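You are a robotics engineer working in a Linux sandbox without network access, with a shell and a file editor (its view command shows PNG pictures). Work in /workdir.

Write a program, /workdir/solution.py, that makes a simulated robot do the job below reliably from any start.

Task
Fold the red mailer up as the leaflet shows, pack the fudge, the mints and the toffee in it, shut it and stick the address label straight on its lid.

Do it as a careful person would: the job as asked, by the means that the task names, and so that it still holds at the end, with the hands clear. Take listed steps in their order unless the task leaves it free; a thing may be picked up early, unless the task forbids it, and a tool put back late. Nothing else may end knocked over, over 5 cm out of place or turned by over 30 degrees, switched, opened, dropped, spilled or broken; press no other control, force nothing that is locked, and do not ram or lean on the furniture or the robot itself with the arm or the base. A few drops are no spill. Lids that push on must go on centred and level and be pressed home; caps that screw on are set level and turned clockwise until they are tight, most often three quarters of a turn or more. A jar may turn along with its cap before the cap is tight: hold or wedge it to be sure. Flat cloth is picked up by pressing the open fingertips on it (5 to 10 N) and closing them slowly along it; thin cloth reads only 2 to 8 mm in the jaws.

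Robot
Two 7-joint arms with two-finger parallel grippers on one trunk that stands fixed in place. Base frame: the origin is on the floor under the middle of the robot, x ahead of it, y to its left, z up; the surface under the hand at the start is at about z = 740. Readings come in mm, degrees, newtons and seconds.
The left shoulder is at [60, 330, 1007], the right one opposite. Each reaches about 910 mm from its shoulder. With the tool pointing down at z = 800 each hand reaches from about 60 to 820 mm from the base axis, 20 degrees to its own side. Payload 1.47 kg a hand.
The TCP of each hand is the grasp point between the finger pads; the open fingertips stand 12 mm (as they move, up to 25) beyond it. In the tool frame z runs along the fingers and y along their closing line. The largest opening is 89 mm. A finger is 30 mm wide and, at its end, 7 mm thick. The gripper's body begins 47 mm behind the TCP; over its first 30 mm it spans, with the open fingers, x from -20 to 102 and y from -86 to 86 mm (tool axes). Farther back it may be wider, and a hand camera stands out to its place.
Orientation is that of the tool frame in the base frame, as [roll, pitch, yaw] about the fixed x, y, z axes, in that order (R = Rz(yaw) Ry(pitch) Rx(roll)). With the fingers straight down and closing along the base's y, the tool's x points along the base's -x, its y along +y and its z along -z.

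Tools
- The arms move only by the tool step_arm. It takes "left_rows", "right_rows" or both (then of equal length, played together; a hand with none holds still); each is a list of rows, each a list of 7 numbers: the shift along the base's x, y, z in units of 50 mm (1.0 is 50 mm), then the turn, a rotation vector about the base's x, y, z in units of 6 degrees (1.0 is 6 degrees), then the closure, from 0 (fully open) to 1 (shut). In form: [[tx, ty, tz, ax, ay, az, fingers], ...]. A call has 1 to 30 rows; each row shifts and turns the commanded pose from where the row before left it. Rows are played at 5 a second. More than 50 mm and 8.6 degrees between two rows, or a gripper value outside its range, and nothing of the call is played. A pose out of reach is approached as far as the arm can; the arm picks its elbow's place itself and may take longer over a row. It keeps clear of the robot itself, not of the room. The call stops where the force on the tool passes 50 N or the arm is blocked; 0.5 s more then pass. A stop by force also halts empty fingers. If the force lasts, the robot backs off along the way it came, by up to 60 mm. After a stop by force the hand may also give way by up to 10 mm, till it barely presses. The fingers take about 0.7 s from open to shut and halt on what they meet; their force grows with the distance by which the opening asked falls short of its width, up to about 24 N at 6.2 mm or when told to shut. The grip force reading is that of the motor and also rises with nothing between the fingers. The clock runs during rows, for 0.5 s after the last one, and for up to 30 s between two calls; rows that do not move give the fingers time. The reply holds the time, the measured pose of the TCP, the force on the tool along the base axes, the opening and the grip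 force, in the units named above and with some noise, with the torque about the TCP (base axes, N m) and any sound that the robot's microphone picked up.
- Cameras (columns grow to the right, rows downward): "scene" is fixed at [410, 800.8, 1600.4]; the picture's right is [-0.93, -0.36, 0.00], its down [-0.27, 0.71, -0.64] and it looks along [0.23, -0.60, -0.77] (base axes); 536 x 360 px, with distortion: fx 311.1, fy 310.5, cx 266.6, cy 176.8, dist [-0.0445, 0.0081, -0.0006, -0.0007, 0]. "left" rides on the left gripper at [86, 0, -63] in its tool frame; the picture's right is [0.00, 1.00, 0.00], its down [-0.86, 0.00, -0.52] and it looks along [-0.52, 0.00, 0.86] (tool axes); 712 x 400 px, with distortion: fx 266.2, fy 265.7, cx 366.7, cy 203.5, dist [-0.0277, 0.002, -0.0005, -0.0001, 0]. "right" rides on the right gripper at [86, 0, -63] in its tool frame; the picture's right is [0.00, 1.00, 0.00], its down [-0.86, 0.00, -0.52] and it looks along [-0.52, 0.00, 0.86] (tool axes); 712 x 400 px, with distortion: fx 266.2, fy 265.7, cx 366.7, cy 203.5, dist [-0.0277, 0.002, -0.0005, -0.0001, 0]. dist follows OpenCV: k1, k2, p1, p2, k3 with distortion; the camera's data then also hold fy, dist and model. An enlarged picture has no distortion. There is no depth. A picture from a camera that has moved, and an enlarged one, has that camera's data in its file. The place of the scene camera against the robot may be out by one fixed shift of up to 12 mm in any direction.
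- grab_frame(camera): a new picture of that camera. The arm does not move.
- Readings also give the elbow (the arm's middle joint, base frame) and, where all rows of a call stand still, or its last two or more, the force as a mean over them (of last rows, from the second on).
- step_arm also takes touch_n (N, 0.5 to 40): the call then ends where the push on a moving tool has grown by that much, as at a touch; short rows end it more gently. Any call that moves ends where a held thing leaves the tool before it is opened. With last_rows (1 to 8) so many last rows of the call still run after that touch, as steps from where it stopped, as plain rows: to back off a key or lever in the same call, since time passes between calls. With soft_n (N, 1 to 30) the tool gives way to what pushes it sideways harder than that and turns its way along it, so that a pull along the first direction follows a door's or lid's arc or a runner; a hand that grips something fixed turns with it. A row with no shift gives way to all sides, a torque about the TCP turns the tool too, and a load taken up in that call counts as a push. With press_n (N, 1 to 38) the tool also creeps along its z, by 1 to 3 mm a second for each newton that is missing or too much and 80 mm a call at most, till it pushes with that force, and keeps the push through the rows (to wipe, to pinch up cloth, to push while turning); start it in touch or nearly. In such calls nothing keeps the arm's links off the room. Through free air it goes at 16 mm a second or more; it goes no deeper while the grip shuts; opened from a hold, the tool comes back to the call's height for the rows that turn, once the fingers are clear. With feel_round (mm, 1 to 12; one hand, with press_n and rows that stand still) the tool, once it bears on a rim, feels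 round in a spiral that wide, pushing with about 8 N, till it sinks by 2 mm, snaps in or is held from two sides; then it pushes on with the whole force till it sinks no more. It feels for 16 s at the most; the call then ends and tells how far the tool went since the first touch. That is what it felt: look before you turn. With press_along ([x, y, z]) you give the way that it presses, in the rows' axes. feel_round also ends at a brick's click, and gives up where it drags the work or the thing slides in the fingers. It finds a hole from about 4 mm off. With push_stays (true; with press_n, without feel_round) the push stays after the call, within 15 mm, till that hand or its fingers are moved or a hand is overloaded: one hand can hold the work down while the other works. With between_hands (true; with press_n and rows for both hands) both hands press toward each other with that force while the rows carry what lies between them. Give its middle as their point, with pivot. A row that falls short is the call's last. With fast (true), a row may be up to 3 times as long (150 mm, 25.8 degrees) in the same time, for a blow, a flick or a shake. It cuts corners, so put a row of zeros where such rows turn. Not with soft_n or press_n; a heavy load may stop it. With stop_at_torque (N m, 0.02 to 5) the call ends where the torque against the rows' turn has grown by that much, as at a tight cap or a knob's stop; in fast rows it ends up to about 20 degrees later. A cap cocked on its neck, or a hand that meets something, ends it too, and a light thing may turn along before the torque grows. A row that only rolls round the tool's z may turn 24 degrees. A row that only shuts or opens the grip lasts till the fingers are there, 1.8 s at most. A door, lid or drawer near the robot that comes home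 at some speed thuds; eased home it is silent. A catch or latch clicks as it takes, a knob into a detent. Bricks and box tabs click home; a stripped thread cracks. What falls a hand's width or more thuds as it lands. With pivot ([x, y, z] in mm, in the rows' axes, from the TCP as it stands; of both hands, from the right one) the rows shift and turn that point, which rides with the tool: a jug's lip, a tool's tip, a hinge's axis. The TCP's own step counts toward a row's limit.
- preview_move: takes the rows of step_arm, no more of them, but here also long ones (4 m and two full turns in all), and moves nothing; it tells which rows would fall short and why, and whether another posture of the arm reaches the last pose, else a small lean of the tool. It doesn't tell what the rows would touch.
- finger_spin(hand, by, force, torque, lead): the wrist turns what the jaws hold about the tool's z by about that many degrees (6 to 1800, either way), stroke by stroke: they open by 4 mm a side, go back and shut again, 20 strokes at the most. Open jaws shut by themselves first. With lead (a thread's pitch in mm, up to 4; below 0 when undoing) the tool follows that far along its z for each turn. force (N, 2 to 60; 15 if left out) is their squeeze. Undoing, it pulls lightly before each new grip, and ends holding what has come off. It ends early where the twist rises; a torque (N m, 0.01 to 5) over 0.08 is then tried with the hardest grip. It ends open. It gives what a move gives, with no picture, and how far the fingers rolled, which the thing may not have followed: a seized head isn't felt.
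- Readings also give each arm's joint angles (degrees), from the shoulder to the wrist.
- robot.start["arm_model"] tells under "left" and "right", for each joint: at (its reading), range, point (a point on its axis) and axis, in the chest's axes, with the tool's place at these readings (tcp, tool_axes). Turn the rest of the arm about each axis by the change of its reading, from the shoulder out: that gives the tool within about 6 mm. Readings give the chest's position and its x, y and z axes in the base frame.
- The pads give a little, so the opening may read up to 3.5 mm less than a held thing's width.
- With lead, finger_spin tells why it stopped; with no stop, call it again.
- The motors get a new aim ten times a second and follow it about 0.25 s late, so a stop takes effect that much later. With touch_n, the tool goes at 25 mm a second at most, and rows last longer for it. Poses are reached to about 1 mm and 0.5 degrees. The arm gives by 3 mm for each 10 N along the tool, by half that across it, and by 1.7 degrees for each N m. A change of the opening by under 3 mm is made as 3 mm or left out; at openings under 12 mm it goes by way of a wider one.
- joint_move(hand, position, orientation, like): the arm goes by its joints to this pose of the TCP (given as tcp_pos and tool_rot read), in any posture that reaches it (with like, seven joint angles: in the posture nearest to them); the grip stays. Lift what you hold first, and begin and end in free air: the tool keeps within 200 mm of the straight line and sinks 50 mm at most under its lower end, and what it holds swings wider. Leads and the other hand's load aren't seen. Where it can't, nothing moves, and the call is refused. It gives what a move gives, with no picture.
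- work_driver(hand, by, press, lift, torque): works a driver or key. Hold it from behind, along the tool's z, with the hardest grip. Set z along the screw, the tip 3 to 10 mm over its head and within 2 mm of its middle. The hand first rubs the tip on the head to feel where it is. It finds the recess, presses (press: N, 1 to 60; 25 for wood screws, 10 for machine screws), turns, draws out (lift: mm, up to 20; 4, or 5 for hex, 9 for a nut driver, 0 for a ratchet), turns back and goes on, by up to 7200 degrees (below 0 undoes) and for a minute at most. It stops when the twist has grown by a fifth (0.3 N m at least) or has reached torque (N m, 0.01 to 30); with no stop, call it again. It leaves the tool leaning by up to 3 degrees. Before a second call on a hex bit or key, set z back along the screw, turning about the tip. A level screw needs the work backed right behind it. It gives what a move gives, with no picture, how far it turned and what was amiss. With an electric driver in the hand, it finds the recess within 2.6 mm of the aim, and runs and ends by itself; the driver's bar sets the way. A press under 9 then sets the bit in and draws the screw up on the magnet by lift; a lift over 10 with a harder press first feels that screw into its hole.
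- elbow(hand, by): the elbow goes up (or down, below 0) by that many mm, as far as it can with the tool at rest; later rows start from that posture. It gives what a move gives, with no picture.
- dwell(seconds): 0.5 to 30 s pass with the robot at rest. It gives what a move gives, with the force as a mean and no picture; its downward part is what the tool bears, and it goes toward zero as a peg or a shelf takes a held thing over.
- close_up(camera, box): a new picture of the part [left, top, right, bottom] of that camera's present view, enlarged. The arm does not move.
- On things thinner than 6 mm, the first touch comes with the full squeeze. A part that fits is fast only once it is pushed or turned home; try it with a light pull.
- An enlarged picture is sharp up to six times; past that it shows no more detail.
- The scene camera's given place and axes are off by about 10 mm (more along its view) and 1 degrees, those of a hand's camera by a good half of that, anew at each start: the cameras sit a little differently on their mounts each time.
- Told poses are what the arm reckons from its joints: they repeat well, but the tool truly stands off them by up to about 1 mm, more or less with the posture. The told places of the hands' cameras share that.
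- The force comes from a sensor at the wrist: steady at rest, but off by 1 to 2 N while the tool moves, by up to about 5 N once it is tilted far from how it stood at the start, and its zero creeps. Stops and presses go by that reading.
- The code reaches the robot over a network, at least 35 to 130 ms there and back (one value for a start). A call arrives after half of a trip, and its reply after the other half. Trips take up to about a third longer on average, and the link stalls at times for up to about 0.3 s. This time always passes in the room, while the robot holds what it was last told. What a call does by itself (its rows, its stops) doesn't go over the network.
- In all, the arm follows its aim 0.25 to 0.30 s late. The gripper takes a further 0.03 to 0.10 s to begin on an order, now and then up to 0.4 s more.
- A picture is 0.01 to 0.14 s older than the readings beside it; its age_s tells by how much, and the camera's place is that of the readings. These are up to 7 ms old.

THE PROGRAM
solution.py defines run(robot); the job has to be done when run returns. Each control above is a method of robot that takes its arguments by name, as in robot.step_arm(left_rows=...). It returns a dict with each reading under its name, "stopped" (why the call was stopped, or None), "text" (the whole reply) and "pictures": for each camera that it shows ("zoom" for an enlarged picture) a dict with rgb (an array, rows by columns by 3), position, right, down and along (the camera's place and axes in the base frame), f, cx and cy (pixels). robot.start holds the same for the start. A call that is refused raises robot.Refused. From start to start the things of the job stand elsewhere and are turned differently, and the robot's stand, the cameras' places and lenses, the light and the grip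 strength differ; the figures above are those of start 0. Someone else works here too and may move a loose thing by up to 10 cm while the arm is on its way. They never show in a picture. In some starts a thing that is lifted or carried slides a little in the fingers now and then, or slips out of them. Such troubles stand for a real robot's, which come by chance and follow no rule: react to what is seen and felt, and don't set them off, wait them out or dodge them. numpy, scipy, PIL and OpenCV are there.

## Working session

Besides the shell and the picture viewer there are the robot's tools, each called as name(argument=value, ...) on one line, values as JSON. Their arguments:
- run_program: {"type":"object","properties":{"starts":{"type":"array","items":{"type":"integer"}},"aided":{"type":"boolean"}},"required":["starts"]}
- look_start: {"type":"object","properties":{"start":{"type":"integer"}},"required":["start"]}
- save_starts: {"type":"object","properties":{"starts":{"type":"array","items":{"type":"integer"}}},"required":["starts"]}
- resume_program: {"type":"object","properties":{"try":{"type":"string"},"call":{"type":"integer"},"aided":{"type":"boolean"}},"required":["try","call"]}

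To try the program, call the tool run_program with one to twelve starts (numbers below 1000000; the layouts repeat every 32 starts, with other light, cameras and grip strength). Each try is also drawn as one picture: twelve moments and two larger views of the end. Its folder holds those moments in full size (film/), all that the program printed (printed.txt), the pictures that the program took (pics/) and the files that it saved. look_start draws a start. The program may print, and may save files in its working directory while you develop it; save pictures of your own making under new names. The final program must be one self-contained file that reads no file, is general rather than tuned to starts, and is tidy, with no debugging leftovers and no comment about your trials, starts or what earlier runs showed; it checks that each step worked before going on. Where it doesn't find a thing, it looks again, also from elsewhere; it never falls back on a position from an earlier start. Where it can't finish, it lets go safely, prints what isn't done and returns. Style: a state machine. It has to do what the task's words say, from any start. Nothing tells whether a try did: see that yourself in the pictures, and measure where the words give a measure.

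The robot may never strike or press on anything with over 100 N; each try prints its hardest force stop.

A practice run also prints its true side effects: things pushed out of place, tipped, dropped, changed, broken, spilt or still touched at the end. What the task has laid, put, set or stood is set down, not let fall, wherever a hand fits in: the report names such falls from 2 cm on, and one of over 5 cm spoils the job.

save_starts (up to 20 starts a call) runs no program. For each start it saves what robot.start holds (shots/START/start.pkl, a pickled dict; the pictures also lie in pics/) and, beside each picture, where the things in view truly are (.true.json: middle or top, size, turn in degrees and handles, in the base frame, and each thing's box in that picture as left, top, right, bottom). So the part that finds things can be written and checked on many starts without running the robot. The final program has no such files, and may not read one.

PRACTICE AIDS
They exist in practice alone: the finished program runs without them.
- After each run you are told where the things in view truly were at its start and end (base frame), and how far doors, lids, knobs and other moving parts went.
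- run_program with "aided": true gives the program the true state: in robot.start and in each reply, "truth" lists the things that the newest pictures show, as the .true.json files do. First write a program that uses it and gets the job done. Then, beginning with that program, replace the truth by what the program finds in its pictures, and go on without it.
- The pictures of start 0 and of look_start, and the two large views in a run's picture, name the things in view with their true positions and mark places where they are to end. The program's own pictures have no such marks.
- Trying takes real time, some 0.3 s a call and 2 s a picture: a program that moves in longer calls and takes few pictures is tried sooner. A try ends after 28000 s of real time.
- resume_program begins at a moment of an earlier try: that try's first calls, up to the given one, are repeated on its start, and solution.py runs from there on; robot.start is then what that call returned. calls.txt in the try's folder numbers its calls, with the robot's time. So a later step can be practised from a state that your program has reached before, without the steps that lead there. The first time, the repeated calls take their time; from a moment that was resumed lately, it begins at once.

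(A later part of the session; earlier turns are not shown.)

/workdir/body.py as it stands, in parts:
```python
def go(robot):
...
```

```bash
cd /workdir && cat src/b_motion.py
```

```text
# ------------------------------------------------------------------ arms

class Arm:
    """Kinematics of one arm, worked out for many postures at once."""

    def __init__(self, start, hand):
        model, chest = start["arm_model"][hand], np.array(start["chest position"])
        self.side = SIDE[hand]
        self.zero = np.array(model["at"])
        self.low, self.high = np.array(model["range"], float).T
        self.points = np.array(model["point"]) + chest
        self.axes = np.array(model["axis"]) / np.linalg.norm(model["axis"], axis=1)[:, None]
        self.cross = np.array([np.cross(np.eye(3), axis) for axis in self.axes])
        self.tcp, self.tool = np.array(model["tcp"]) + chest, np.array(model["tool_axes"]).T

    def forward(self, joints):
        """TCP, tool axes, joint points and joint axes of each posture."""
        angles = np.radians(joints - self.zero)[..., None, None]
        turns = np.eye(3) + np.sin(angles) * self.cross + (1 - np.cos(angles)) * (self.cross @ self.cross)
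        rotation, shift = np.tile(np.eye(3), (len(joints), 1, 1)), np.zeros((len(joints), 3))
        points, axes = [], []
        for k, (point, axis) in enumerate(zip(self.points, self.axes)):
            points.append(rotation @ point + shift)
            axes.append(rotation @ axis)
            rotation = rotation @ turns[:, k]
            shift = points[-1] - rotation @ point
        return rotation @ self.tcp + shift, rotation @ self.tool, np.stack(points, 1), np.stack(axes, 1)

    def step(self, joints, pose, pull=None):
        """The smallest joint step towards a pose, as the arm's own controller takes it."""
        tcp, axes, points, joint_axes = self.forward(joints)
        jacobian = np.concatenate([np.cross(joint_axes, tcp[:, None] - points), 200 * joint_axes], 2)
        error = np.hstack([tcp_of(pose) - tcp,
                           200 * Rotation.from_matrix(pose.axes @ axes.transpose(0, 2, 1)).as_rotvec()])
        rows = jacobian.transpose(0, 2, 1)
        inverse = jacobian @ np.linalg.inv(rows @ jacobian + 25 * np.eye(6))
        change = np.degrees(inverse @ error[..., None])
        if pull is not None:
            change += (np.eye(7) - inverse @ rows) @ pull[..., None]
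        change = change[..., 0] / np.maximum(1, np.abs(change).max(1) / 15)
        return np.clip(joints + change, self.low, self.high), np.linalg.norm(error, axis=1), points

    def postures(self, pose):
        """Postures for a pose, with the elbow from upright to far out and the hand rolled either way."""
        likes = np.array([[20 - 0.9 * swing, -10 + 0.3 * swing, swing, 120, 0, 60, roll]
                          for swing in (-150, -125, -105, -85, -60, -30, 0, 25) for roll in (-110, 110)], float)
        joints = likes
        for k in range(45):
            joints, _, _ = self.step(joints, pose, 0.3 * (likes - joints) * [1, 1, 1, 0, 0, 0, 0] if k < 35 else None)
        return joints

    def margins(self, joints, poses):
        """For each posture, how far it keeps from any limit while the tool follows the poses."""
        worst = np.full(len(joints), 30.0)
        for pose in densely(poses, 35, 7):
            for _ in range(3):
                joints, error, points = self.step(joints, pose)
            elbow = points[:, 3]
            worst = np.min([worst, (joints - self.low).min(1), (self.high - joints).min(1),
                            2 * (175 - joints[:, 3]), joints[:, 3] - 25, 12 + np.abs(joints[:, 5]), 40 - 30 * error,
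                            (-self.side * elbow[:, 1] - 110) / 3, (elbow[:, 2] - TABLE - 170) / 3], 0)
        return worst


class Hands:
    """Moves both hands through poses and keeps track of what was commanded."""

    def __init__(self, robot):
        self.robot, self.reading = robot, robot.start
        self.arms = {hand: Arm(robot.start, hand) for hand in HANDS}
        self.aim = {hand: self.measured(hand) for hand in HANDS}
        self.heard = ""

    def gap(self, hand):
        return min(OPEN, max(0.0, self.reading[hand + "_finger_gap"]))

    def force(self, hand):
        return np.array(self.reading.get(hand + "_mean force", self.reading[hand + "_force"]), float)

    def joints(self, hand):
        return np.array([self.reading[hand + "_joint angles"]], float)

    def measured(self, hand, gap=None):
        axes = Rotation.from_euler("xyz", self.reading[hand + "_tool_rot"], degrees=True).as_matrix()
        gap = self.gap(hand) if gap is None else gap
        return Pose(np.array(self.reading[hand + "_tcp_pos"]) + axes[:, 2] * finger_reach(gap), axes, gap)

    def resync(self, hand):
        """Take the aim from the readings, allowing for how the arm gives under load."""
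        pose = self.measured(hand, self.aim[hand].gap)
        load = pose.axes.T @ self.force(hand)
        give = pose.axes @ (load * [0.15, 0.15, 0.33]) if np.linalg.norm(load) > 2.5 else 0
        self.aim[hand] = pose._replace(tip=pose.tip - give)

    def move(self, ways, step=45, twist=8.4, wait=0, **options):
        """Take each hand through its poses, in step with the other. True if a touch ended the move."""
        ways = {hand: [way] if isinstance(way, Pose) else list(way) for hand, way in ways.items()}
        paths = {hand: [] for hand in ways}
        for k in range(max(map(len, ways.values()))):
            legs = {hand: ((paths[hand] or [self.aim[hand]])[-1], way[min(k, len(way) - 1)])
                    for hand, way in ways.items()}
            count = max(steps_needed(*leg, step, twist) for leg in legs.values())
            for hand, leg in legs.items():
                paths[hand] += between(*leg, count)
        paths = {hand: path + path[-1:] * wait for hand, path in paths.items()}
        while any(paths.values()):
            done, touched = self.play({hand: path[:30] for hand, path in paths.items()}, options)
            if touched:
                return True
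            paths = {hand: path[done:] for hand, path in paths.items()}
        return False

    def play(self, paths, options):
        """One call of step_arm. Tells how many of the poses are behind it and whether a touch ended it."""
        rows = {hand + "_rows": [[*((tcp_of(b) - tcp_of(a)) / 50).tolist(),
                                  *(turn_vector(b.axes @ a.axes.T) / 6).tolist(),
                                  min(1.0, max(0.0, 1 - float(b.gap) / OPEN))]
                                 for a, b in zip([self.aim[hand]] + path, path)] for hand, path in paths.items()}
        self.reading = self.robot.step_arm(**rows, **options)
        text, stopped = self.reading["text"], self.reading["stopped"]
        self.heard += " ".join(re.findall(r"heard: (.*)", text))
        row = re.search(r"stopped in row (\d+)", text)
        count = len(next(iter(paths.values())))
        done = min(count, int(row.group(1))) if row else count
        short = re.search(r"short by ([\d.]+) mm and ([\d.]+) deg", text)
        for hand, path in paths.items():
            self.aim[hand] = path[done - 1]
            if stopped or short or "press_n" in options:
                self.resync(hand)
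        if short and max(map(float, short.groups())) > 4:
            raise Trouble("a pose is out of reach")
        if not stopped or "left the tool" in text:
            return done, False
        if "touch_n" in options:
            return done, True
        raise Trouble("an arm was stopped: " + str(stopped))

    def by(self, hand, x=0.0, y=0.0, z=0.0, gap=None):
        return shifted(self.aim[hand], x, y, z, gap)

    def jaws(self, hand, gap, wait=1):
        self.move({hand: self.by(hand, gap=gap)}, wait=wait)

    def press(self, hand, force, stay=False, rows=6):
        """Push straight down; with `stay` the push lasts until that hand moves again."""
        self.move({hand: self.aim[hand]}, wait=rows, press_n=force, press_along=[0, 0, -1],
                  **({"push_stays": True} if stay else {}))

    def home(self, hand, like):
        """A pose in free air over the hand's own side, spun as the given one."""
        return Pose(np.array([390, -260 * SIDE[hand], TABLE + 320]), tool(lean_and_spin(like.axes)[1]), like.gap)

    def repose(self, hand, pose, joints):
        self.reading = self.robot.joint_move(
            hand=hand, position=tcp_of(pose).tolist(), like=joints.tolist(),
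            orientation=Rotation.from_matrix(pose.axes).as_euler("xyz", degrees=True).tolist())
        self.aim[hand] = pose
        self.resync(hand)
        if self.reading["stopped"]:
            raise Trouble("an arm was stopped: " + str(self.reading["stopped"]))
```

```bash
cd /workdir && grep -v '^MODEL' lib1.py | cut -c1-220 && cat paths.py
```

```text
import numpy as np, math, pickle, re
from scipy.spatial.transform import Rotation as Rot
np.set_printoptions(suppress=True,linewidth=200,precision=1)
def Rm(rpy): return Rot.from_euler('xyz',rpy,degrees=True).as_matrix()
def Rv(v): return Rot.from_rotvec(np.radians(np.asarray(v,float))).as_matrix()
def Rz(a): return Rv([0,0,a])
def rv(R): return np.degrees(Rot.from_matrix(R).as_rotvec())
def sind(a): return math.sin(math.radians(a))
def cosd(a): return math.cos(math.radians(a))
def ori(cam,ldir=0,lean=0):
    """camera side towards angle cam; wrist leaning towards angle ldir"""
    return Rv(np.array([-sind(ldir),cosd(ldir),0])*lean)@Rz(cam)@np.diag([1.,-1,-1])
def ext(gap): return 55*math.sqrt(1-((gap-18)/110)**2)-30.55
HANDS=('left','right'); L,R_=HANDS
class Short(Exception): pass
class B:
    def __init__(s,robot):
        LAST[:]=[s]; s.r=robot; s.last=robot.start; s.p={};s.R={};s.gap={}
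        for h in HANDS:
            s.rebase(h,True); s.gap[h]=min(88.7,s.last[h+'_finger_gap'])
            if s.gap[h]<1.0: s.gap[h]=0
        s.T={}; s.o=np.zeros(3); s.F=np.eye(3); s.take(s.last)
    def rebase(s,h,comp=False):
        s.R[h]=Rm(s.last[h+'_tool_rot']); p=np.array(s.last[h+'_tcp_pos'],float)
        if comp:
            f=s.R[h].T@np.array(s.last[h+'_force'])
            if np.linalg.norm(f)>2.5: p=p-s.R[h]@(f*np.array([.15,.15,.33]))
        s.p[h]=p
    def take(s,r):
        s.now={}
        for t in r.get('truth',[]): s.T[t['name']]=t; s.now[t['name']]=t
    def frame(s,c=None,yaw=None):
        t=s.T.get('red mailer')
        c=t['centre'] if c is None else c; yaw=t['yaw'] if yaw is None else yaw
        s.o=np.array([c[0],c[1],740.]); s.F=Rz(yaw); s.yaw=yaw
    def look(s,*cams):
        o={}
        for c in cams:
            r=s.r.grab_frame(camera=c); s.take(r); o.update(s.now)
        s.now=o; s.show()
    only=None
    def show(s):
        print('  TRUTH',' '.join(f"{k[11:].replace('right ','R').replace('left ','L').replace(' ','_')}={t['now']:.0f}" for k,t in sorted(s.now.items()) if 'now' in t and abs(t['now'])>=1 and (s.only is None or k[11:] in
    def pose(s,tip,R,gap=0,side=0,off=(0,0,0)):
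        """tip: box-frame point of the fingertip middle (side 0) or of the pad's edge of finger +-1"""
        Rw=s.F@R
        return (s.o+s.F@np.asarray(tip,float)-Rw@(np.array([0,side*gap/2,ext(gap)])+off),Rw,gap)
    def tip(s,h):
        R=Rm(s.last[h+'_tool_rot']); return s.F.T@(np.array(s.last[h+'_tcp_pos'])+R[:,2]*ext(s.last[h+'_finger_gap'])-s.o)
    def split(s,h,p,R):
        z=-R[:,2]; ax=np.array([-z[1],z[0],0]); n=np.linalg.norm(ax)
        lean=ax/n*math.degrees(math.atan2(n,z[2])) if n>1e-9 else np.zeros(3)
        x=Rv(-lean)@R[:,0]; yaw=math.degrees(math.atan2(x[1],x[0]))
        w=p-150*R[:,2]; az=math.degrees(math.atan2(w[1]-(330 if h=='left' else -330),w[0]-60))+(-12 if h=='left' else 12)
        return lean,(yaw-az+180)%360-180+az
    def between(s,h,a,b,n):
        (p,R,g),(p1,R1,g1)=a,b
        l0,y0=s.split(h,p,R); l1,y1=s.split(h,p1,R1)
        if np.linalg.norm(rv(R1@R.T))<25: y1=y0+(y1-y0+180)%360-180
        return [(p+(p1-p)*t,Rv(l0+(l1-l0)*t)@Rz(y0+(y1-y0)*t)@np.diag([1.,-1,-1]),g+(g1-g)*t) for t in np.arange(1,n+1)/n]
    def count(s,h,a,b,step,turn):
        q=[a]+s.between(h,a,b,8)
        w=max(np.linalg.norm(rv(y[1]@x[1].T)) for x,y in zip(q,q[1:]))*8
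        return max(1,math.ceil(max(np.linalg.norm(b[0]-a[0])/step,w/turn)-1e-3))
    def move(s,left=None,right=None,step=40,turn=8,wait=0,tag='',**kw):
        ways={h:([w] if isinstance(w,tuple) else list(w)) for h,w in zip(HANDS,(left,right)) if w is not None}
        for again in range(12):
            m=max(map(len,ways.values())); path={h:[(s.p[h],s.R[h],s.gap[h])] for h in ways}
            for k in range(m):
                to={h:w[min(k,len(w)-1)] for h,w in ways.items()}
                n=max(s.count(h,path[h][-1],to[h],step,turn) for h in ways)
                for h in ways: path[h]+=s.between(h,path[h][-1],to[h],n)
            rows={}
            for h,q in path.items():
                q+=[q[-1]]*wait
                rows[h]=[[*np.round((y[0]-x[0])/50,6).tolist(),*np.round(rv(y[1]@x[1].T)/6,6).tolist(),float(min(1,max(0,1-y[2]/88.7)))] for x,y in zip(q,q[1:])]
            n=len(rows[h])
            for i in range(0,n,30):
                before=s.last
                r=s.last=s.r.step_arm(**{h+'_rows':v[i:i+30] for h,v in rows.items()},**kw)
                for h in rows: LOG.append((h,before[h+'_joint angles'],rows[h][i:i+30],r[h+'_joint angles'],r['stopped'],r['clock']-before['clock']))
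                notes=[l for l in r['text'].split('\n') if not l.startswith(('left_','right_','chest','clock','left joints','right joints'))]
                notes=[x for x in notes if 'changed by as much' not in x and 'stops so far' not in x]
                lost=any('left the tool' in x for x in notes)
                if notes: print('  NOTE','lost' if lost else [x[:170] for x in notes])
                if any('reach' in x for x in notes): s.say('SHORT'); raise Short()
                if r['stopped']: break
            if not lost: break
            k=i+int(re.search(r'stopped in row (\d+)',r['text']).group(1))
            for h in ways: s.rebase(h); s.gap[h]=path[h][min(k,n)][2]; ways[h]=path[h][min(k,n):max(n-wait,min(k,n))+1]
        for h,q in path.items():
            s.p[h],s.R[h],s.gap[h]=q[-1]
            if r['stopped'] or any('short' in x for x in notes) or 'press_n' in kw or 'soft_n' in kw: s.rebase(h,True)
        if tag: s.say(tag,list(ways))
        return r
    def say(s,tag='',hs=HANDS):
        r=s.last
        print(f"{r['clock']:6.1f} {tag:10s}",' | '.join(f"{h[0]} {s.tip(h)} F{s.F.T@np.array(r.get(h+'_mean force',r[h+'_force']))} g{r[h+'_finger_gap']}" for h in HANDS if h in hs))
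    def by(s,h,d,gap=None,R=None):
        return (s.p[h]+s.F@np.asarray(d,float),s.R[h] if R is None else s.F@R,s.gap[h] if gap is None else gap)
    def touch(s,h,d,n=3,**kw):
        return s.move(**{h:s.by(h,d)},step=4,touch_n=n,tag='touch',**kw)
    def hold(s,h,n=12,rows=6):
        return s.move(**{h:s.by(h,(0,0,0))},wait=rows,press_n=n,push_stays=True,press_along=[0,0,-1],tag='hold')
    def press(s,h,d,n,rows=6):
        return s.move(**{h:s.by(h,(0,0,0))},wait=rows,press_n=n,press_along=[float(x) for x in s.F@np.asarray(d,float)],tag='press')
    def ang(s,*names):
        s.take(s.last); print('     ',' '.join(f"{n}={s.now['red mailer '+n]['now']:.1f}" if 'red mailer '+n in s.now else n+'=?' for n in names))
    def force(s,h): return s.F.T@np.array(s.last.get(h+'_mean force',s.last[h+'_force']))
    def load(s,h,d,n,k=1.8,most=12):
        d=np.asarray(d,float); gone=0
        while gone<most:
            f=-s.force(h)@d
            if f>n*.85: return True
            st=min(3,max(.6,(n-f)/k)); gone+=st
            s.move(**{h:s.by(h,d*st)},wait=2,tag='load')

def run(robot):
    try: go(robot)
    except Short: pass
    if LAST:
        d={k:v for k,v in LAST[0].last.items() if k!='pictures'}; d['truth']=list(LAST[0].T.values())
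        if hasattr(robot,'joint_move'): pickle.dump(d,open('state.pkl','wb')); pickle.dump(LOG,open('log.pkl','wb'))
LAST=[]; LOG=[]
def side_of(R,d): return 1 if (R@[0,1,0])@np.asarray(d,float)>0 else -1
def arc(r,th,u,sg=-1,off=0):
    """point at radius r on the front (sg=-1) or back (sg=1) wall folded by th; off: towards its outer face"""
    return (u,sg*(59+r*cosd(th)+off*sind(th)),1.4+r*sind(th)-off*cosd(th))
def slack(h,p,R):
    z=R[:,2]; d=p-246.8*z-np.array([60,330 if h=='left' else -330,1007]); a=d@z
    return 648.8-math.hypot(a,np.linalg.norm(d-a*z)-76)
def drag(b,c1,yaw1,n=10,U=150,V=0):
    b.take(b.last); b.frame(); c0,yaw0=b.o[:2].copy(),b.yaw
    P=lambda z:dict(left=b.pose((-U,V,z),ori(-90),75),right=b.pose((U,V,z),ori(-90),75))
    b.move(**P(70)); b.move(**P(7))
    b.move(left=b.by(L,(0,0,0)),right=b.by(R_,(0,0,0)),wait=6,press_n=n,tag='press')
    rel={h:(b.F.T@(b.p[h]-b.o),b.F.T@b.R[h]) for h in HANDS}; way={h:[] for h in HANDS}
    for t in np.linspace(0,1,5)[1:]:
        b.frame(c0+(np.array(c1)-c0)*t,yaw0+(yaw1-yaw0)*t)
        for h in HANDS: way[h].append((b.o+b.F@rel[h][0],b.F@rel[h][1],75))
    b.move(**way,step=10,turn=3,press_n=n,wait=2,tag='drag')
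    b.move(**P(90))
    b.look('left')

def turned(b,pose,point,axis,ang):
    """pose turned about the box-frame axis through the box-frame point"""
    Q=Rv(b.F@np.asarray(axis,float)*ang); c=b.o+b.F@np.asarray(point,float)
    return (c+Q@(pose[0]-c),Q@pose[1],pose[2])
def seen(b,*names):
    for c in ('left','right','scene'):
        b.take(b.r.grab_frame(camera=c))
        if all('red mailer '+n in b.now for n in names): break
    b.show()
def wallpose(b,sg,th,r,u,R):
    p=arc(r,th,u,sg,1.4); return b.pose((u,p[1]+sg*13.5,p[2]+1),R,0)
def overfold(b,h,sg,u,R,target,r=50,c=135):
    for i in range(9):
        b.move(**{h:wallpose(b,sg,min(c,160),r,u,R)[:1]+(R0:=b.F@R,0)} if c<=160 else {h:(wallpose(b,sg,160,r,u,R)[0]-[0,0,(c-160)*.85],b.F@R,0)},step=4,wait=1)
        t=b.tip(h); th=180-math.degrees(math.atan2(t[2]-3.9,59-sg*t[1]+13.5))
        print('   over',round(c),round(th,1),b.force(h),end=''); b.look(h)
        if th>target-1 or b.force(h)[2]>34: break
        c+=min(12,(target-th)*1.3)
def front(b,target=157):
    b.frame(); RH=ori(-90,180,20); U=45
    b.move(left=[b.pose((-45,15,70),RH,0),b.pose((-45,18,10),RH,0)],right=b.pose((U+30,-140,90),ori(0,-90,25),0))
    b.hold(L,25)
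    def scoop(th,pre):
        lam=25; a=np.array([0,-sind(lam),cosd(lam)]); n=np.array([0,cosd(lam),sind(lam)])
        return b.pose(np.array(arc(58,th,U,-1,1.4))-15*a-(6.5-pre)*n,ori(0,-90,lam),0)
    b.move(right=[scoop(0,-10),scoop(0,0)],step=20,tag='scoop')
    for ths in ((4,8,12),(20,30),(40,50,60)):
        b.move(right=[scoop(t,np.interp(t,[0,4,25,45],[0,3,3,0])) for t in ths],step=4,wait=1,tag='s'); b.look('right')
    def push(th):
        lam=max(0,25-(th-65)*.7); p=np.array(arc(np.interp(th,[65,110],[43,50]),th,U,-1,1.4))
        return b.pose(p-6.5*np.array([0,cosd(lam),sind(lam)]),ori(0,-90,lam),0)
    b.move(right=[push(t) for t in range(70,131,10)],step=6,wait=1,tag='p'); b.look('right')
    def at(c): 
        p=np.array(arc(50,min(c,160),U,-1,1.4)); return b.pose(p+[0,-5,1-max(0,c-160)*.85],ori(0),0)
    c=140
    for i in range(9):
        b.move(right=at(c),step=4,wait=1)
        t=b.tip(R_); th=180-math.degrees(math.atan2(t[2]-3.9,59+t[1]+5))
        print('   over',round(c),round(th,1),b.force(R_),end=''); b.look('right')
        if th>target-1 or b.force(R_)[2]>34: break
        c+=min(12,(target-th)*1.3)
    b.move(right=[at(t) for t in (150,135,120,105,90)]+[b.pose((U,-90,60),ori(0),0),b.pose((U+60,-90,120),ori(0),0)],step=12); b.look('right')
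def other(h): return L if h==R_ else R_
def rod(a,t):
    K=np.array([[0,-a[2],a[1]],[a[2],0,-a[0]],[-a[1],a[0],0]]); return np.eye(3)+math.sin(t)*K+(1-math.cos(t))*K@K
class Arm:
    def __init__(s,start,h):
        m=start['arm_model'][h]; s.q0=np.array(m['at']); s.rng=np.array(m['range']); c=np.array(start['chest position'])
        s.P=np.array(m['point'])+c; s.A=np.array(m['axis']); s.A/=np.linalg.norm(s.A,axis=1)[:,None]; s.t=np.array(m['tcp'])+c; s.R=np.array(m['tool_axes']).T; s.h=h
    def fk(s,q):
        R=np.eye(3); t=np.zeros(3); P=[];A=[]
        for p,a,d in zip(s.P,s.A,np.radians(q-s.q0)):
            P.append(R@p+t); A.append(R@a); Q=rod(a,d); t=t+R@(p-Q@p); R=R@Q
        return R@s.t+t,R@s.R,np.array(P),np.array(A)
    def step(s,q,p,R,w=200,damp=5,bias=None):
        t,Q,P,A=s.fk(q); J=np.vstack([np.cross(A,t-P).T,w*A.T]); e=np.r_[p-t,w*Rot.from_matrix(R@Q.T).as_rotvec()]
        Ji=J.T@np.linalg.inv(J@J.T+damp**2*np.eye(6)); d=Ji@e
        if bias is not None: d=d+(np.eye(7)-Ji@J)@np.radians(bias)
        d=np.degrees(d); d*=min(1,15/max(1e-9,abs(d).max()))
        return np.clip(q+d,*s.rng.T),np.linalg.norm(e)
    def ik(s,q,p,R,like=None,n=60):
        for i in range(n):
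            q,e=s.step(q,p,R,bias=None if like is None or i>n-8 else .3*(like-q))
            if like is None and e<.05: break
        return q,e

ARM={}
def ready(b,h,pose,q2=-35):
    s=1 if h==L else -1
    if not hasattr(b.r,'joint_move'): return b.move(**{h:pose})
    if not ARM:
        d=pickle.loads(MODEL); ARM.update({k:Arm(d,k) for k in HANDS})
    best=None
    for q7 in (-120,0,120):
        like=np.array([90,q2,-65,125,0,60,q7]); q,e=ARM[h].ik(like,pose[0],pose[1]); like[6]=q[6]; q,e=ARM[h].ik(q,pose[0],pose[1],like)
        if best is None or e<best[1]-.5: best=q,e
    b.last=b.r.joint_move(hand=h,position=[float(x) for x in pose[0]],orientation=[float(x) for x in Rot.from_matrix(pose[1]).as_euler('xyz',degrees=True)],like=[float(x) for x in best[0]])
    b.p[h],b.R[h]=pose[:2]; print('ready',h,best[0],np.array(b.last[h+'_joint angles']),b.last[h+'_elbow'],b.last['clock'])
def tool(cam,lu=0,lv=0): return Rv([-lv,lu,0])@Rv([0,0,cam])@np.diag([1.,-1,-1])
FING=np.array([[i*x,j*y,z] for x,y,z in [(15,6.5,0),(15,6.5,-25),(9,13,-8.5),(9,13,-25)] for i in (1,-1) for j in (1,-1)])
MIR=np.diag([-1.,1,1])
def mirror(s,pose):
    tip,R,gap=pose
    return (np.asarray(tip,float),R,gap) if s>0 else (MIR@tip,MIR@R@np.diag([1.,-1,1]),gap)
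def against(c,n,R):
    n=np.asarray(n,float); return np.asarray(c,float)+n*(1.35-(FING@R.T@n).min())
def earpose(sg,phi):
    I=lambda x,y:float(np.interp(phi,x,y))
    if sg>0:
        R=tool(-90,I([40,90,130,170],[52,32,16,8]),I([20,60,100,170],[0,-8,-15,-23])); r=I([0,60,120],[42,36,34]); z=I([40,110],[13,15])
    else: R=tool(-90,I([60,130],[20,10]),0); r=36; z=12
    c,s=cosd(phi),sind(phi)
    return against([99.8+r*c,sg*(60-r*s),z],[s,sg*c,0],R),R,0
def chainpose(th,v=-15):
    R=tool(-90,np.interp(th,[45,90],[45,8])); c,s=cosd(th),sind(th)
    return np.array([103.2+106*c,v,1.4+106*s])+np.array([s,0,-c])*np.interp(th,[45,90],[9,12]),R,0
def rollpose(u,z,gap=62,v=-12):
    """u,z: the inner finger's pad edge"""
    return np.array([u+gap/2,v,z]),tool(-90,0,-6),gap
def M(b,s,pose): return b.pose(*mirror(s,pose))
def grip_front(b,h,u=50):
    s=1 if h==R_ else -1; R=tool(0,20)
    b.move(**{h:[M(b,s,(np.array([u+30,-63,110]),R,36)),M(b,s,(np.array([u,-61,21]),R,36))]})
    b.move(**{h:M(b,s,(np.array([u,-59,20]),R,0))},step=1,wait=3,tag='grip')
def ears(b,h,top=176):
    s=1 if h==R_ else -1; P=lambda p:M(b,s,p); sh=lambda p,d:(p[0]+d,p[1],p[2])
    a=earpose(1,-55)
    b.move(**{h:[P(sh(a,(110,0,90))),P(sh(a,(70,0,10))),P(a)]},tag='back0')
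    b.move(**{h:[P(earpose(1,p)) for p in list(range(-30,top-5,15))+[top]]},step=12,wait=2,tag='back1'); b.look(other(h))
    e=earpose(1,80)
    b.move(**{h:[P(earpose(1,p)) for p in (160,140,120,100,80)]+[P(sh(e,(25,0,10))),P(sh(e,(45,-30,85)))]},step=20); b.look(other(h))
    a=earpose(-1,-62)
    b.move(**{h:[P(sh(a,(20,0,75))),P(a)]},tag='front0')
    b.move(**{h:[P(earpose(-1,p)) for p in list(range(-30,top-5,15))+[top]]},step=12,wait=2,tag='front1'); b.look(other(h))
    e=earpose(-1,80)
    b.move(**{h:[P(earpose(-1,p)) for p in (160,140,120,100,80)]+[P(sh(e,(25,0,10))),P(sh(e,(100,0,60)))]},step=20); b.look(other(h))
def side_wall(b,h):
    s=1 if h==R_ else -1; o=other(h); P=lambda p:M(b,s,p); sh=lambda p,d:(p[0]+d,p[1],p[2])
    level=(b.p[o],b.R[o],0); tilt=turned(b,level,(-s*103,0,0),(0,-s,0),6)
    a=chainpose(10)
    b.move(**{h:[P(sh(a,(50,0,50))),P(sh(a,(35,0,-1)))],o:tilt})
    b.move(**{h:[P(sh(a,(0,0,-1))),P(chainpose(15)),P(chainpose(25))],o:[tilt,tilt,level]},step=15)
    b.move(**{h:[P(chainpose(t)) for t in (35,45,55,65,75,85,90)]+[P(rollpose(112,106))]},step=20,wait=1,tag='up')
    b.move(**{h:[P(rollpose(*p)) for p in [(100,105),(85,101),(72,92),(62,80),(56,66)]]},step=10,wait=1,tag='over'); b.look(o)
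    W=lambda u,z,g:P((np.array([u,22,z]),tool(-90,0,-40),g))
    b.move(**{h:[P(rollpose(54,45)),W(86,30,62)]},step=10,wait=1,tag='down'); b.look(o)
    latch(b,h)
def latch(b,h):
    s=1 if h==R_ else -1; o=other(h); P=lambda p:M(b,s,p)
    W=lambda u,z,g:P((np.array([u,22,z]),tool(-90,0,-40),g))
    b.move(**{h:[W(90,31,45),W(96,32,28),W(99.8,33,15)]},step=3,wait=1,tag='in'); b.look(o)
    for n in (12,16,10,20):
        b.move(**{h:W(99.8,33,15)},wait=1)
        r=b.move(**{h:W(99.8,33,0)},wait=3,tag='pinch'); b.look(o); t=r['text']
        r=b.press(h,(0,0,-1),n); b.look(o); t+=r['text']
        r=b.move(**{h:b.by(h,(0,0,0),15)},wait=5,press_n=n,press_along=[0,0,-1],tag='ease'); b.look(o); t+=r['text']
        if 'click' in t: break
    b.move(**{h:W(99.8,30,26)},wait=2); b.move(**{h:[P((np.array([99.8,-20,80]),tool(-90,0,-40),26)),P((np.array([100,-40,130]),tool(-90,0,-10),26))]}); b.look(h)
def let_go(b,h):
    s=1 if h==R_ else -1
    b.move(**{h:b.by(h,(0,0,0),30)},wait=2); b.move(**{h:[b.by(h,(s*30,0,90),30),M(b,s,(np.array([240,0,130]),tool(-90,20),0))]})
def back2(b,target=166):
    RA=ori(90,0,45); R2=ori(90)
    W=[(156,142),(108,157),(68,160),(34,155),(8,148),(-17,138)]
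    b.move(right=[b.pose((70,v,z),RA,0) for v,z in W],step=15,tag='w')
    b.move(right=b.pose((40,47,46),R2,0),step=8,tag='slide')
    overfold(b,R_,1,40,R2,target)
    b.move(right=[wallpose(b,1,t,54,40,R2) for t in (150,135,120,105)]+[b.pose((60,110,60),R2,0),b.pose((120,125,130),R2,0),b.pose((240,110,150),R2,0)],step=12); b.look('right')
def front2(b,target=166):
    RH=tool(-90,-15,-10); U=45
    b.move(left=[b.by(L,(0,0,90)),b.pose((-60,-15,90),RH,0),b.pose((-45,-5,20),RH,0)],right=[b.pose((240,-40,150),ori(0),0),b.pose((U+30,-140,110),ori(0,-90,25),0)]); b.look('left','right'); b.frame()
    b.move(left=b.pose((-45,21,11),RH,0))
    b.hold(L,25)
    def scoop(th,pre):
        lam=25; a=np.array([0,-sind(lam),cosd(lam)]); n=np.array([0,cosd(lam),sind(lam)])
        return b.pose(np.array(arc(58,th,U,-1,1.4))-15*a-(6.5-pre)*n,ori(0,-90,lam),0)
    b.move(right=[scoop(0,-10),scoop(0,0)],step=20,tag='scoop')
    b.move(right=[scoop(t,np.interp(t,[0,4,25,45],[0,3,3,0])) for t in (4,8,12,20,30,40,50,60)],step=4,wait=1,tag='s'); b.look('right')
    def push(th):
        lam=max(0,25-(th-65)*.7); p=np.array(arc(np.interp(th,[65,110],[43,50]),th,U,-1,1.4))
        return b.pose(p-6.5*np.array([0,cosd(lam),sind(lam)]),ori(0,-90,lam),0)
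    b.move(right=[push(t) for t in range(70,131,10)],step=6,wait=1,tag='p'); b.look('right'); b.frame()
    def at(c): 
        p=np.array(arc(50,min(c,160),U,-1,1.4)); return b.pose(p+[0,-5,1-max(0,c-160)*.85],ori(0),0)
    c=150
    for i in range(9):
        b.move(right=at(c),step=4,wait=1)
        t=b.tip(R_); th=180-math.degrees(math.atan2(t[2]-3.9,59+t[1]+5))
        print('   over',round(c),round(th,1),b.force(R_),end=''); b.look('right')
        if th>target-1 or b.force(R_)[2]>34: break
        c+=min(12,(target-th)*1.3)
    b.move(right=[at(t) for t in (150,135,120,105,90)]+[b.pose((U,-90,60),ori(0),0),b.pose((U+60,-90,120),ori(0),0)],step=12); b.look('right')
def nudge(b,h):
    s=1 if h==R_ else -1; R=tool(-90,30,0)
    b.move(**{h:[M(b,s,(np.array(p,float),R,0)) for p in ((210,40,110),(190,100,130),(125,100,135),(125,50,135))]},step=30,wait=2,tag='nudge'); b.look(other(h))
    b.move(**{h:[M(b,s,(np.array(p,float),R,0)) for p in ((125,95,135),(200,90,130))]},step=30); b.look(other(h))
def pack(b,name,u):
    t=b.T[name]; c=np.array([*t['centre'][:2],740.]); h=L if c[1]>b.o[1] else R_
    cam=t['yaw'] if cosd(t['yaw'])<0 else t['yaw']+180
    R=ori(cam,cam,10); at=lambda z,g:(c+[0,0,z]-R[:,2]*ext(g),R,g)
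    b.move(**{h:[at(110,80)]}); b.look(h); t=b.T[name]; c[:2]=t['centre'][:2]
    b.move(**{h:[at(30,70),at(5.5,70)]},step=25)
    w=t['size'][1]
    b.move(**{h:at(5.5,w)},wait=1); b.move(**{h:at(5.5,w)[:2]+(0,)},wait=2,tag='grip')
    up=b.p[h]+[0,0,80]
    b.move(**{h:(up,b.R[h],0)},wait=3,tag='lift')
    P=lambda z,g:b.pose((u,3,z),tool(-90,0,-10),w)[:2]+(g,)
    far=b.pose((np.sign(b.F.T@(c-b.o))[0]*210,-25,90),tool(-90,0,-10),w)[:2]+(0,)
    b.move(**{h:[far,P(90,0)]},step=30,tag='over'); b.move(**{h:P(25,0)},step=25)
    b.move(**{h:P(4,0)},step=4,touch_n=4,tag='down'); b.move(**{h:b.by(h,(0,0,0),w+6)},wait=2); b.move(**{h:b.by(h,(0,-10,90))},step=25)
    b.look(h); print(b.T[name]); return h
def away(b,h):
    s=1 if h==R_ else -1; b.move(**{h:M(b,s,(np.array([240,-20,150]),tool(-90,10),0))})
def spread(b,h):
    R=tool(-90,0,-10)
    b.move(**{h:[b.pose((0,3,70),R,0),b.pose((0,3,15),R,0)]},step=25)
    b.move(**{h:[b.pose((0,3,15),R,14),b.pose((0,3,9),R,30),b.pose((0,3,9),R,46),b.pose((0,3,9),R,62)]},step=3,wait=2,tag='spread')
    b.move(**{h:b.pose((0,3,9),R,50)},wait=1); b.move(**{h:b.pose((0,-5,100),R,50)}); b.look(h)
def hold_flap(b,h):
    s=1 if h==R_ else -1; R=tool(0,20)
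    b.move(**{h:[M(b,s,(np.array([150,40,250]),R,60)),M(b,s,(np.array([30,59,250]),R,60)),M(b,s,(np.array([10,59,183]),R,50))]})
    b.move(**{h:M(b,s,(np.array([10,59,183]),R,0))},wait=3,tag='flapgrip')
def wing(b,h,top=176):
    s=1 if h==R_ else -1; P=lambda p:M(b,s,(p[0]+[-8.3,-1,105],p[1],p[2])); sh=lambda p,d:(p[0]+d,p[1],p[2])
    a=earpose(1,-35)
    b.move(**{h:[P(sh(a,(110,-20,20))),P(sh(a,(70,0,0))),P(a)]},tag='wing0')
    b.move(**{h:[P(earpose(1,p)) for p in range(-20,101,15)]},step=12,wait=1,tag='wing1'); b.look(other(h),'scene')
    b.move(**{h:[P(earpose(1,p)) for p in list(range(115,top-5,15))+[top]]},step=12,wait=2,tag='wing2'); b.look(other(h),'scene')
    e=earpose(1,75)
    b.move(**{h:[P(earpose(1,p)) for p in (160,140,120,100,75)]+[P(sh(e,(25,0,0))),P(sh(e,(100,-20,20)))]},step=20); b.look(h,'scene')
def drop_flap(b,h):
    s=1 if h==R_ else -1
    b.move(**{h:b.by(h,(0,0,0),50)},wait=2); b.move(**{h:[b.by(h,(s*25,0,70),50),M(b,s,(np.array([220,30,230]),tool(0,20),0))]})
def backstop(b,h):
    s=1 if h==R_ else -1; R=tool(90,35,25)
    b.move(**{h:[M(b,s,(np.array([200,120,110]),R,50)),M(b,s,(np.array([40,110,45]),R,50)),M(b,s,(np.array([0,79,36]),R,50))]},tag='stop')
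def flappose(lid,flap,r=36):
    a=lid+flap; n=np.array([0,cosd(a),sind(a)]); R=tool(0,np.interp(a,[0,90],[25,10]),np.interp(a,[0,100,160],[5,0,-15]))
    c=np.array([5,59-114.3*sind(lid)-r*sind(a),59.7+114.3*cosd(lid)+r*cosd(a)])
    return against(c,n,R),R,0
TUCK=[(85,17),(86,35),(84,55),(81,70),(77,80),(73,86),(69,90),(65,94),(61,97),(59,100),(59,108),(63,108),(67,107),(69,106)]
def tuck(b,h):
    s=1 if h==R_ else -1; P=lambda l,f:M(b,s,flappose(l,f)); sh=lambda p,d:(p[0]+d,p[1],p[2])
    a=flappose(0,0)
    b.move(**{h:[M(b,s,sh(a,(10,-10,45))),M(b,s,sh(a,(5,12,40))),M(b,s,sh(a,(0,8,0)))]},step=20,tag='behind')
    b.move(**{h:[P(*c) for c in [(0,0),(15,3),(30,6),(45,9),(60,12),(75,15)]]},step=12,wait=1,tag='lid'); b.look(other(h),'scene')
    for c in TUCK:
        b.move(**{h:P(*c)},step=5,wait=1,tag=str(c)); b.look(h,'scene')
    b.move(**{h:[b.by(h,(0,-15,5)),b.by(h,(0,-15,70))]},step=15); b.look(h,'scene')
    R=tool(0,10,0)
    b.move(**{h:[M(b,s,(np.array([0,-30,135]),R,0)),M(b,s,(np.array([0,-35,100]),R,0))]},step=20)
    b.move(**{h:M(b,s,(np.array([0,-40,58]),R,0))},step=5,touch_n=12,tag='shut'); b.look(h,'scene')
    b.move(**{h:[b.by(h,(0,0,30)),b.by(h,(s*100,0,120))]},step=20,wait=10); b.look(h,'scene')
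def hinge(l): return np.array([0,59-114.3*sind(l),59.7+114.3*cosd(l)])
def edgepose(l,f,lean=10,u=0):
    a=l+f; d=np.array([0,-sind(a),cosd(a)]); n=np.array([0,cosd(a),sind(a)])
    c=hinge(l)+1.35*n+(51.4*d+[0,4.4,0] if a<90 else 32*d-[0,15,0])
    return c+[u,0,6.5*sind(lean)],tool(90,lean),0
def flapface(l,f,r=30,lean=10,u=0):
    a=l+f; d=np.array([0,-sind(a),cosd(a)]); n=np.array([0,cosd(a),sind(a)])
    return hinge(l)+1.35*n+r*d+[u,-15,6.5*sind(lean)],tool(90,lean),0
def lidface(l,s=95,lean=10,u=0):
    d=np.array([0,-sind(l),cosd(l)]); n=np.array([0,cosd(l),sind(l)])
    return hinge(0)-[0,0,114.3]+s*d+1.35*n+[u,15,6.5*sind(lean)],tool(90,lean),0
def zoom(b,h,P,half):
    r=b.r.grab_frame(camera=h); b.take(r); c=r['pictures'][h]; d=np.asarray(P,float)-c['position']; z=d@c['along']
    x=c['cx']+c['f']*(d@c['right'])/z; y=c['cy']+c['f']*(d@c['down'])/z; w=half*c['f']/z
    b.r.close_up(camera=h,box=[int(max(0,x-w)),int(max(0,y-w*.56)),int(min(712,x+w)),int(min(400,y+w*.56))])
```

```bash
cd /workdir && python3 - <<'E'
s=open('runs/024_start0/solution.py').read()
i=s.rfind('def go(')
print(s[i:][:6000])
E
cat vis.py; cat exp.sh out.sh mont.py; cat body.py; ls shots/0 shots/0/pics; cat shots/0/pics/*scene.true.json | head -c 3000
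```

```text
def go(robot):
    b=B(robot); b.frame()
    ve=372-b.o[0]
    RB=ori(0); RA=ori(90,0,45)
    b.move(left=b.pose((-30,-63,60),RB,88.7),right=b.pose((150,215,170),RA,0))
    b.move(left=b.pose((-30,-63,7),RB,88.7)); b.move(left=b.pose((-30,-63,0),RB,88.7),step=3,wait=1)
    flat=(b.p[L],b.R[L],88.7)
    b.move(left=[turned(b,flat,(0,ve,0),(1,0,0),a) for a in (6,12,18,25)],turn=3,wait=2,tag='tilt'); b.look('left')
    b.move(right=[b.pose((120,222,108),RA,0),b.pose((70,222,62),RA,0)],step=15,tag='under'); b.look('left')
    b.move(left=[turned(b,flat,(0,ve,0),(1,0,0),a) for a in (18,12,6,0,-3)],turn=3,wait=2,tag='flat'); b.look('left')
    b.hold(L,20)
    W=[(196,114),(156,142),(108,157),(68,160),(34,155)]
    for v,z in W:
        b.move(right=b.pose((70,v,z),RA,0),step=10,wait=2,tag=f'w{v}'); b.look('left')
    b.move(right=[b.pose((70,v,z),RA,0) for v,z in W[::-1]],step=15,wait=2); b.look('left'); b.frame()
    RS=ori(-90,180,25)
    b.move(left=[b.by(L,(0,0,60)),b.pose((-190,0,70),RS,0),b.pose((-190,0,10),RS,0)])
    b.hold(L,22); b.look('left')
    b.move(right=[b.pose((70,v,z),RA,0) for v,z in W[1:]+[(8,148),(-17,138)]],step=10,wait=2,tag=f'w'); b.look('right')
    R2=ori(90)
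    def wall(th,r,u=40): return b.pose((u,59+r*cosd(th)+14+1.4,1.4+r*sind(th)+1),R2,0)
    for t in (.2,.4,.6,.8,1):
        b.move(right=b.pose((70-30*t,-17+64*t,138-92*t),ori(90,0,45*(1-t)),0),step=5,wait=2,touch_n=12,tag='slide'); b.look('right')
    for th in (130,140,148,154,160):
        b.move(right=wall(th,52),step=4,wait=2,tag=f'o{th}'); b.look('right')
    b.look('scene')
    b.move(right=[wall(t,56) for t in (150,135,120,105)]+[b.pose((60,100,70),R2,0),b.pose((240,100,110),R2,0)],step=12,wait=2); b.look('left','right')

import numpy as np, json, cv2
from PIL import Image
def load(path):
    c=json.load(open(path.replace('.png','.json'))); c['rgb']=np.array(Image.open(path).convert('RGB')); return c
def project(c,P):
    d=np.asarray(P,float)-np.asarray(c['position'])
    z=d@np.asarray(c['along']); x=d@np.asarray(c['right'])/z; y=d@np.asarray(c['down'])/z
    k=c.get('dist')
    if k is not None:
        r2=x*x+y*y; f=1+k[0]*r2+k[1]*r2*r2+k[4]*r2**3
        x,y=x*f+2*k[2]*x*y+k[3]*(r2+2*x*x), y*f+k[2]*(r2+2*y*y)+2*k[3]*x*y
    return np.stack([c['f']*x+c['cx'],c.get('fy',c['f'])*y+c['cy']],-1),z
def ortho(c,o,yaw,ur,vr,z,s=3):
    u=np.arange(ur[0],ur[1],1/s); v=np.arange(vr[1],vr[0],-1/s)
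    U,V=np.meshgrid(u,v); a=np.radians(yaw)
    P=np.stack([o[0]+U*np.cos(a)-V*np.sin(a),o[1]+U*np.sin(a)+V*np.cos(a),np.full_like(U,z)],-1)
    q,zz=project(c,P)
    return cv2.remap(c['rgb'],q[...,0].astype('f4'),q[...,1].astype('f4'),cv2.INTER_CUBIC)
def grid(im,ur,vr,s,st=20):
    im=im.copy()
    for u in range(int(np.ceil(ur[0]/st))*st,ur[1],st):
        for v in range(int(np.ceil(vr[0]/st))*st,vr[1],st):
            cv2.circle(im,(int((u-ur[0])*s),int((vr[1]-v)*s)),1,(255,255,255),-1)
        cv2.putText(im,str(u),(int((u-ur[0])*s)-10,12),0,.35,(255,255,0))
    for v in range(int(np.ceil(vr[0]/st))*st,vr[1],st): cv2.putText(im,str(v),(2,int((vr[1]-v)*s)+4),0,.35,(255,255,0))
    return im
#!/bin/bash
cat > body.py; cat lib1.py paths.py body.py > solution.py; date +%T; python3 dry.py ${1:-0} 2>&1 | tail -12
#!/bin/bash
d=$(ls -d /workdir/runs/* | tail -1); [ -n "$1" ] && d=$(ls -d /workdir/runs/$(printf %03d $1)_*); echo $d; date +%T; cut -c1-${2:-260} $d/printed.txt
import sys,glob
from PIL import Image,ImageDraw
# usage: mont.py run pattern [cols] [scale] [first] [count]
run=glob.glob(f'runs/{int(sys.argv[1]):03d}_*')[0]; pat=sys.argv[2] if len(sys.argv)>2 else '*'
cols=int(sys.argv[3]) if len(sys.argv)>3 else 2; sc=float(sys.argv[4]) if len(sys.argv)>4 else 1
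a=int(sys.argv[5]) if len(sys.argv)>5 else 0; n=int(sys.argv[6]) if len(sys.argv)>6 else 99
fs=[f for f in sorted(glob.glob(f'{run}/pics/{pat}.png')) if '/000_' not in f] if not pat.startswith('/') else sorted(glob.glob(run+pat))
fs=fs[a:][:n]
ims=[Image.open(f).convert('RGB') for f in fs]
w=int(max(i.width for i in ims)*sc);h=int(max(i.height for i in ims)*sc)
W=Image.new('RGB',(w*cols,h*((len(ims)+cols-1)//cols)))
for k,(f,i) in enumerate(zip(fs,ims)):
    i=i.resize((int(i.width*sc),int(i.height*sc)),Image.LANCZOS); ImageDraw.Draw(i).text((3,3),f.split('/')[-1],fill=(255,255,0)); W.paste(i,((k%cols)*w,(k//cols)*h))
W.save('pics/m.png'); print(len(fs),W.size)
def go(robot):
    b=B(robot); b.gap[R_]=0; b.gap[L]=50
    b.move(right=b.by(R_,(0,0,40)))
    b.frame((463,72),-84); R=Rv([45,0,0])@tool(0); C=(463,72,810); Z=59.5
    def rep():
        b.take(b.r.grab_frame(camera='right')); t=b.now.get('address label'); print('   ',b.F.T@(np.array(t['centre'])-b.o),t['yaw'],t['tilt'],t['foot_top_z'])
    b.move(right=[b.pose((150,0,170),R,0),b.pose((0,3,150),R,0)],step=25); rep()
    for v,z in ((3,64),(-3,52),(-12,38),(-19,24),(-23,14)):
        b.move(right=b.pose((0,v,Z+z),R,0),step=4,wait=1,tag='lay'); rep()
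    zoom(b,R_,C,80)
    RL=tool(-90,-25,10)
    b.move(left=[b.pose((-80,40,130),RL,0),b.pose((0,28,80),RL,0)]); b.touch(L,(0,0,-25),4); rep()
    b.move(right=b.by(R_,(0,0,2),14),wait=3,tag='open'); rep()
    b.move(right=[b.by(R_,(0,-25,12)),b.by(R_,(0,-40,30))],step=8,tag='out'); rep(); zoom(b,R_,C,80)
    b.move(right=b.by(R_,(120,0,80)))
    for v in (0,-30):
        b.move(left=[b.by(L,(0,0,12)),b.pose((0,v,72),RL,0)]); b.touch(L,(0,0,-25),4); rep()
    b.move(left=b.by(L,(0,0,60))); b.move(left=b.pose((0,-60,200),tool(-90,-10,0),88)); zoom(b,L,C,120); rep(); b.look('left')
shots/0:
pics
start.pkl

shots/0/pics:
000_left.json
000_left.png
000_left.true.json
000_right.json
000_right.png
000_right.true.json
000_scene.json
000_scene.png
000_scene.true.json
{"time_s": 0.0, "things": [{"name": "red mailer", "centre": [525.0, 89.0, 741.0], "size": [206.0, 118.0, 3.0], "yaw": -85.0, "tilt": 0, "foot_top_z": [740.0, 743.0], "box": [290, 150, 332, 199]}, {"name": "fudge", "centre": [573.0, 452.0, 749.0], "size": [90.0, 50.0, 19.0], "yaw": 178.0, "tilt": 0, "foot_top_z": [740.0, 759.0], "box": [246, 242, 281, 270]}, {"name": "red mailer inside", "top": [529.0, 90.0, 743.0], "size": [162.0, 91.0], "yaw": -85.0}, {"name": "mints", "centre": [502.0, 538.0, 749.0], "size": [75.0, 48.0, 18.0], "yaw": -22.0, "tilt": 0, "foot_top_z": [740.0, 758.0], "box": [261, 276, 292, 308]}, {"name": "toffee", "centre": [504.0, -200.0, 749.0], "size": [90.0, 48.0, 19.0], "yaw": -159.0, "tilt": 0, "foot_top_z": [740.0, 759.0], "box": [324, 117, 348, 129]}, {"name": "address label", "centre": [749.0, -229.0, 810.0], "size": [64.0, 92.0, 0.0], "yaw": -56.0, "tilt": 0, "foot_top_z": [809.0, 811.0], "box": [270, 88, 295, 100]}, {"name": "red mailer right wall top", "centre": [540.0, -75.0, 741.0], "moves":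 "turns", "axis": [-1.0, -0.09, 0.0], "pivot": [540.0, -71.0, 741.0], "now": 0.0, "shut_open": [90.0, 0.0], "box": [305, 139, 334, 145]}, {"name": "red mailer right outer wall", "centre": [537.0, -43.0, 741.0], "moves": "turns", "axis": [-1.0, -0.09, 0.0], "pivot": [534.0, -14.0, 741.0], "now": -0.0, "shut_open": [90.0, 0.0], "box": [302, 140, 335, 155]}, {"name": "red mailer right inner wall", "centre": [543.0, -107.0, 741.0], "handles": [[545.0, -127.0, 741.0]], "moves": "turns", "axis": [-1.0, -0.09, 0.0], "pivot": [540.0, -78.0, 741.0], "now": 0.0, "shut_open": [90.0, 0.0], "box": [305, 129, 335, 144]}, {"name": "red mailer right back ear", "centre": [623.0, -28.0, 741.0], "handles": [[621.0, -49.0, 741.0]], "moves": "turns", "axis": [-1.0, -0.09, 0.0], "pivot": [622.0, -2.0, 741.0], "now": 0.0, "shut_open": [90.0, 0.0], "box": [287, 139, 303, 151]}, {"name": "red mailer right front ear", "centre": [450.0, -44.0, 741.0], "handles": [[456.0, -65.0, 741.0]], "moves": "turns", "axis": [-1.0, -0.09, 0.0], "pivot": [446.0, -19.0, 741.0], "now": -0.0, "shut_open": [90.0, 0.0], "box": [333, 147, 348, 159]}, {"name": "red mailer left front ear", "centre": [426.0, 206.0, 741.0], "handles": [[428.0, 228.0, 741.0]], "moves": "turns", "axis": [1.0, 0.09, 0.0], "pivot": [427.0, 180.0, 741.0], "now": -0.0, "shut_open": [90.0, 0.0], "box": [323, 198, 341, 215]}, {"name": "red mailer right lid wing", "centre": [710.0, -7.0, 741.0], "handles": [[724.0, -26.0, 741.0]], "moves": "turns", "axis": [-1.0, -0.09, 0.0], "pivot": [705.0, 14.0, 741.0], "now": 0.0, "shut_open": [90.0, 0.0], "box": [261, 136, 286, 149]}, {"name": "red mailer back wall", "centre": [612.0, 97.0, 741.0], "moves": "turns", "axis": [0.09, -1.0, 0.0], "pivot": [583.0, 95.0, 741.0], "now": -0.0, "shut_open": [90.0, 0.0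], "box": [274, 148, 301, 191]}, {"name": "red mailer front wall", "centre": [437.0, 81.0, 741.0], "moves": "turns", "axis": [-0.09, 1.0, 0.0], "pivot": [466.0,
```

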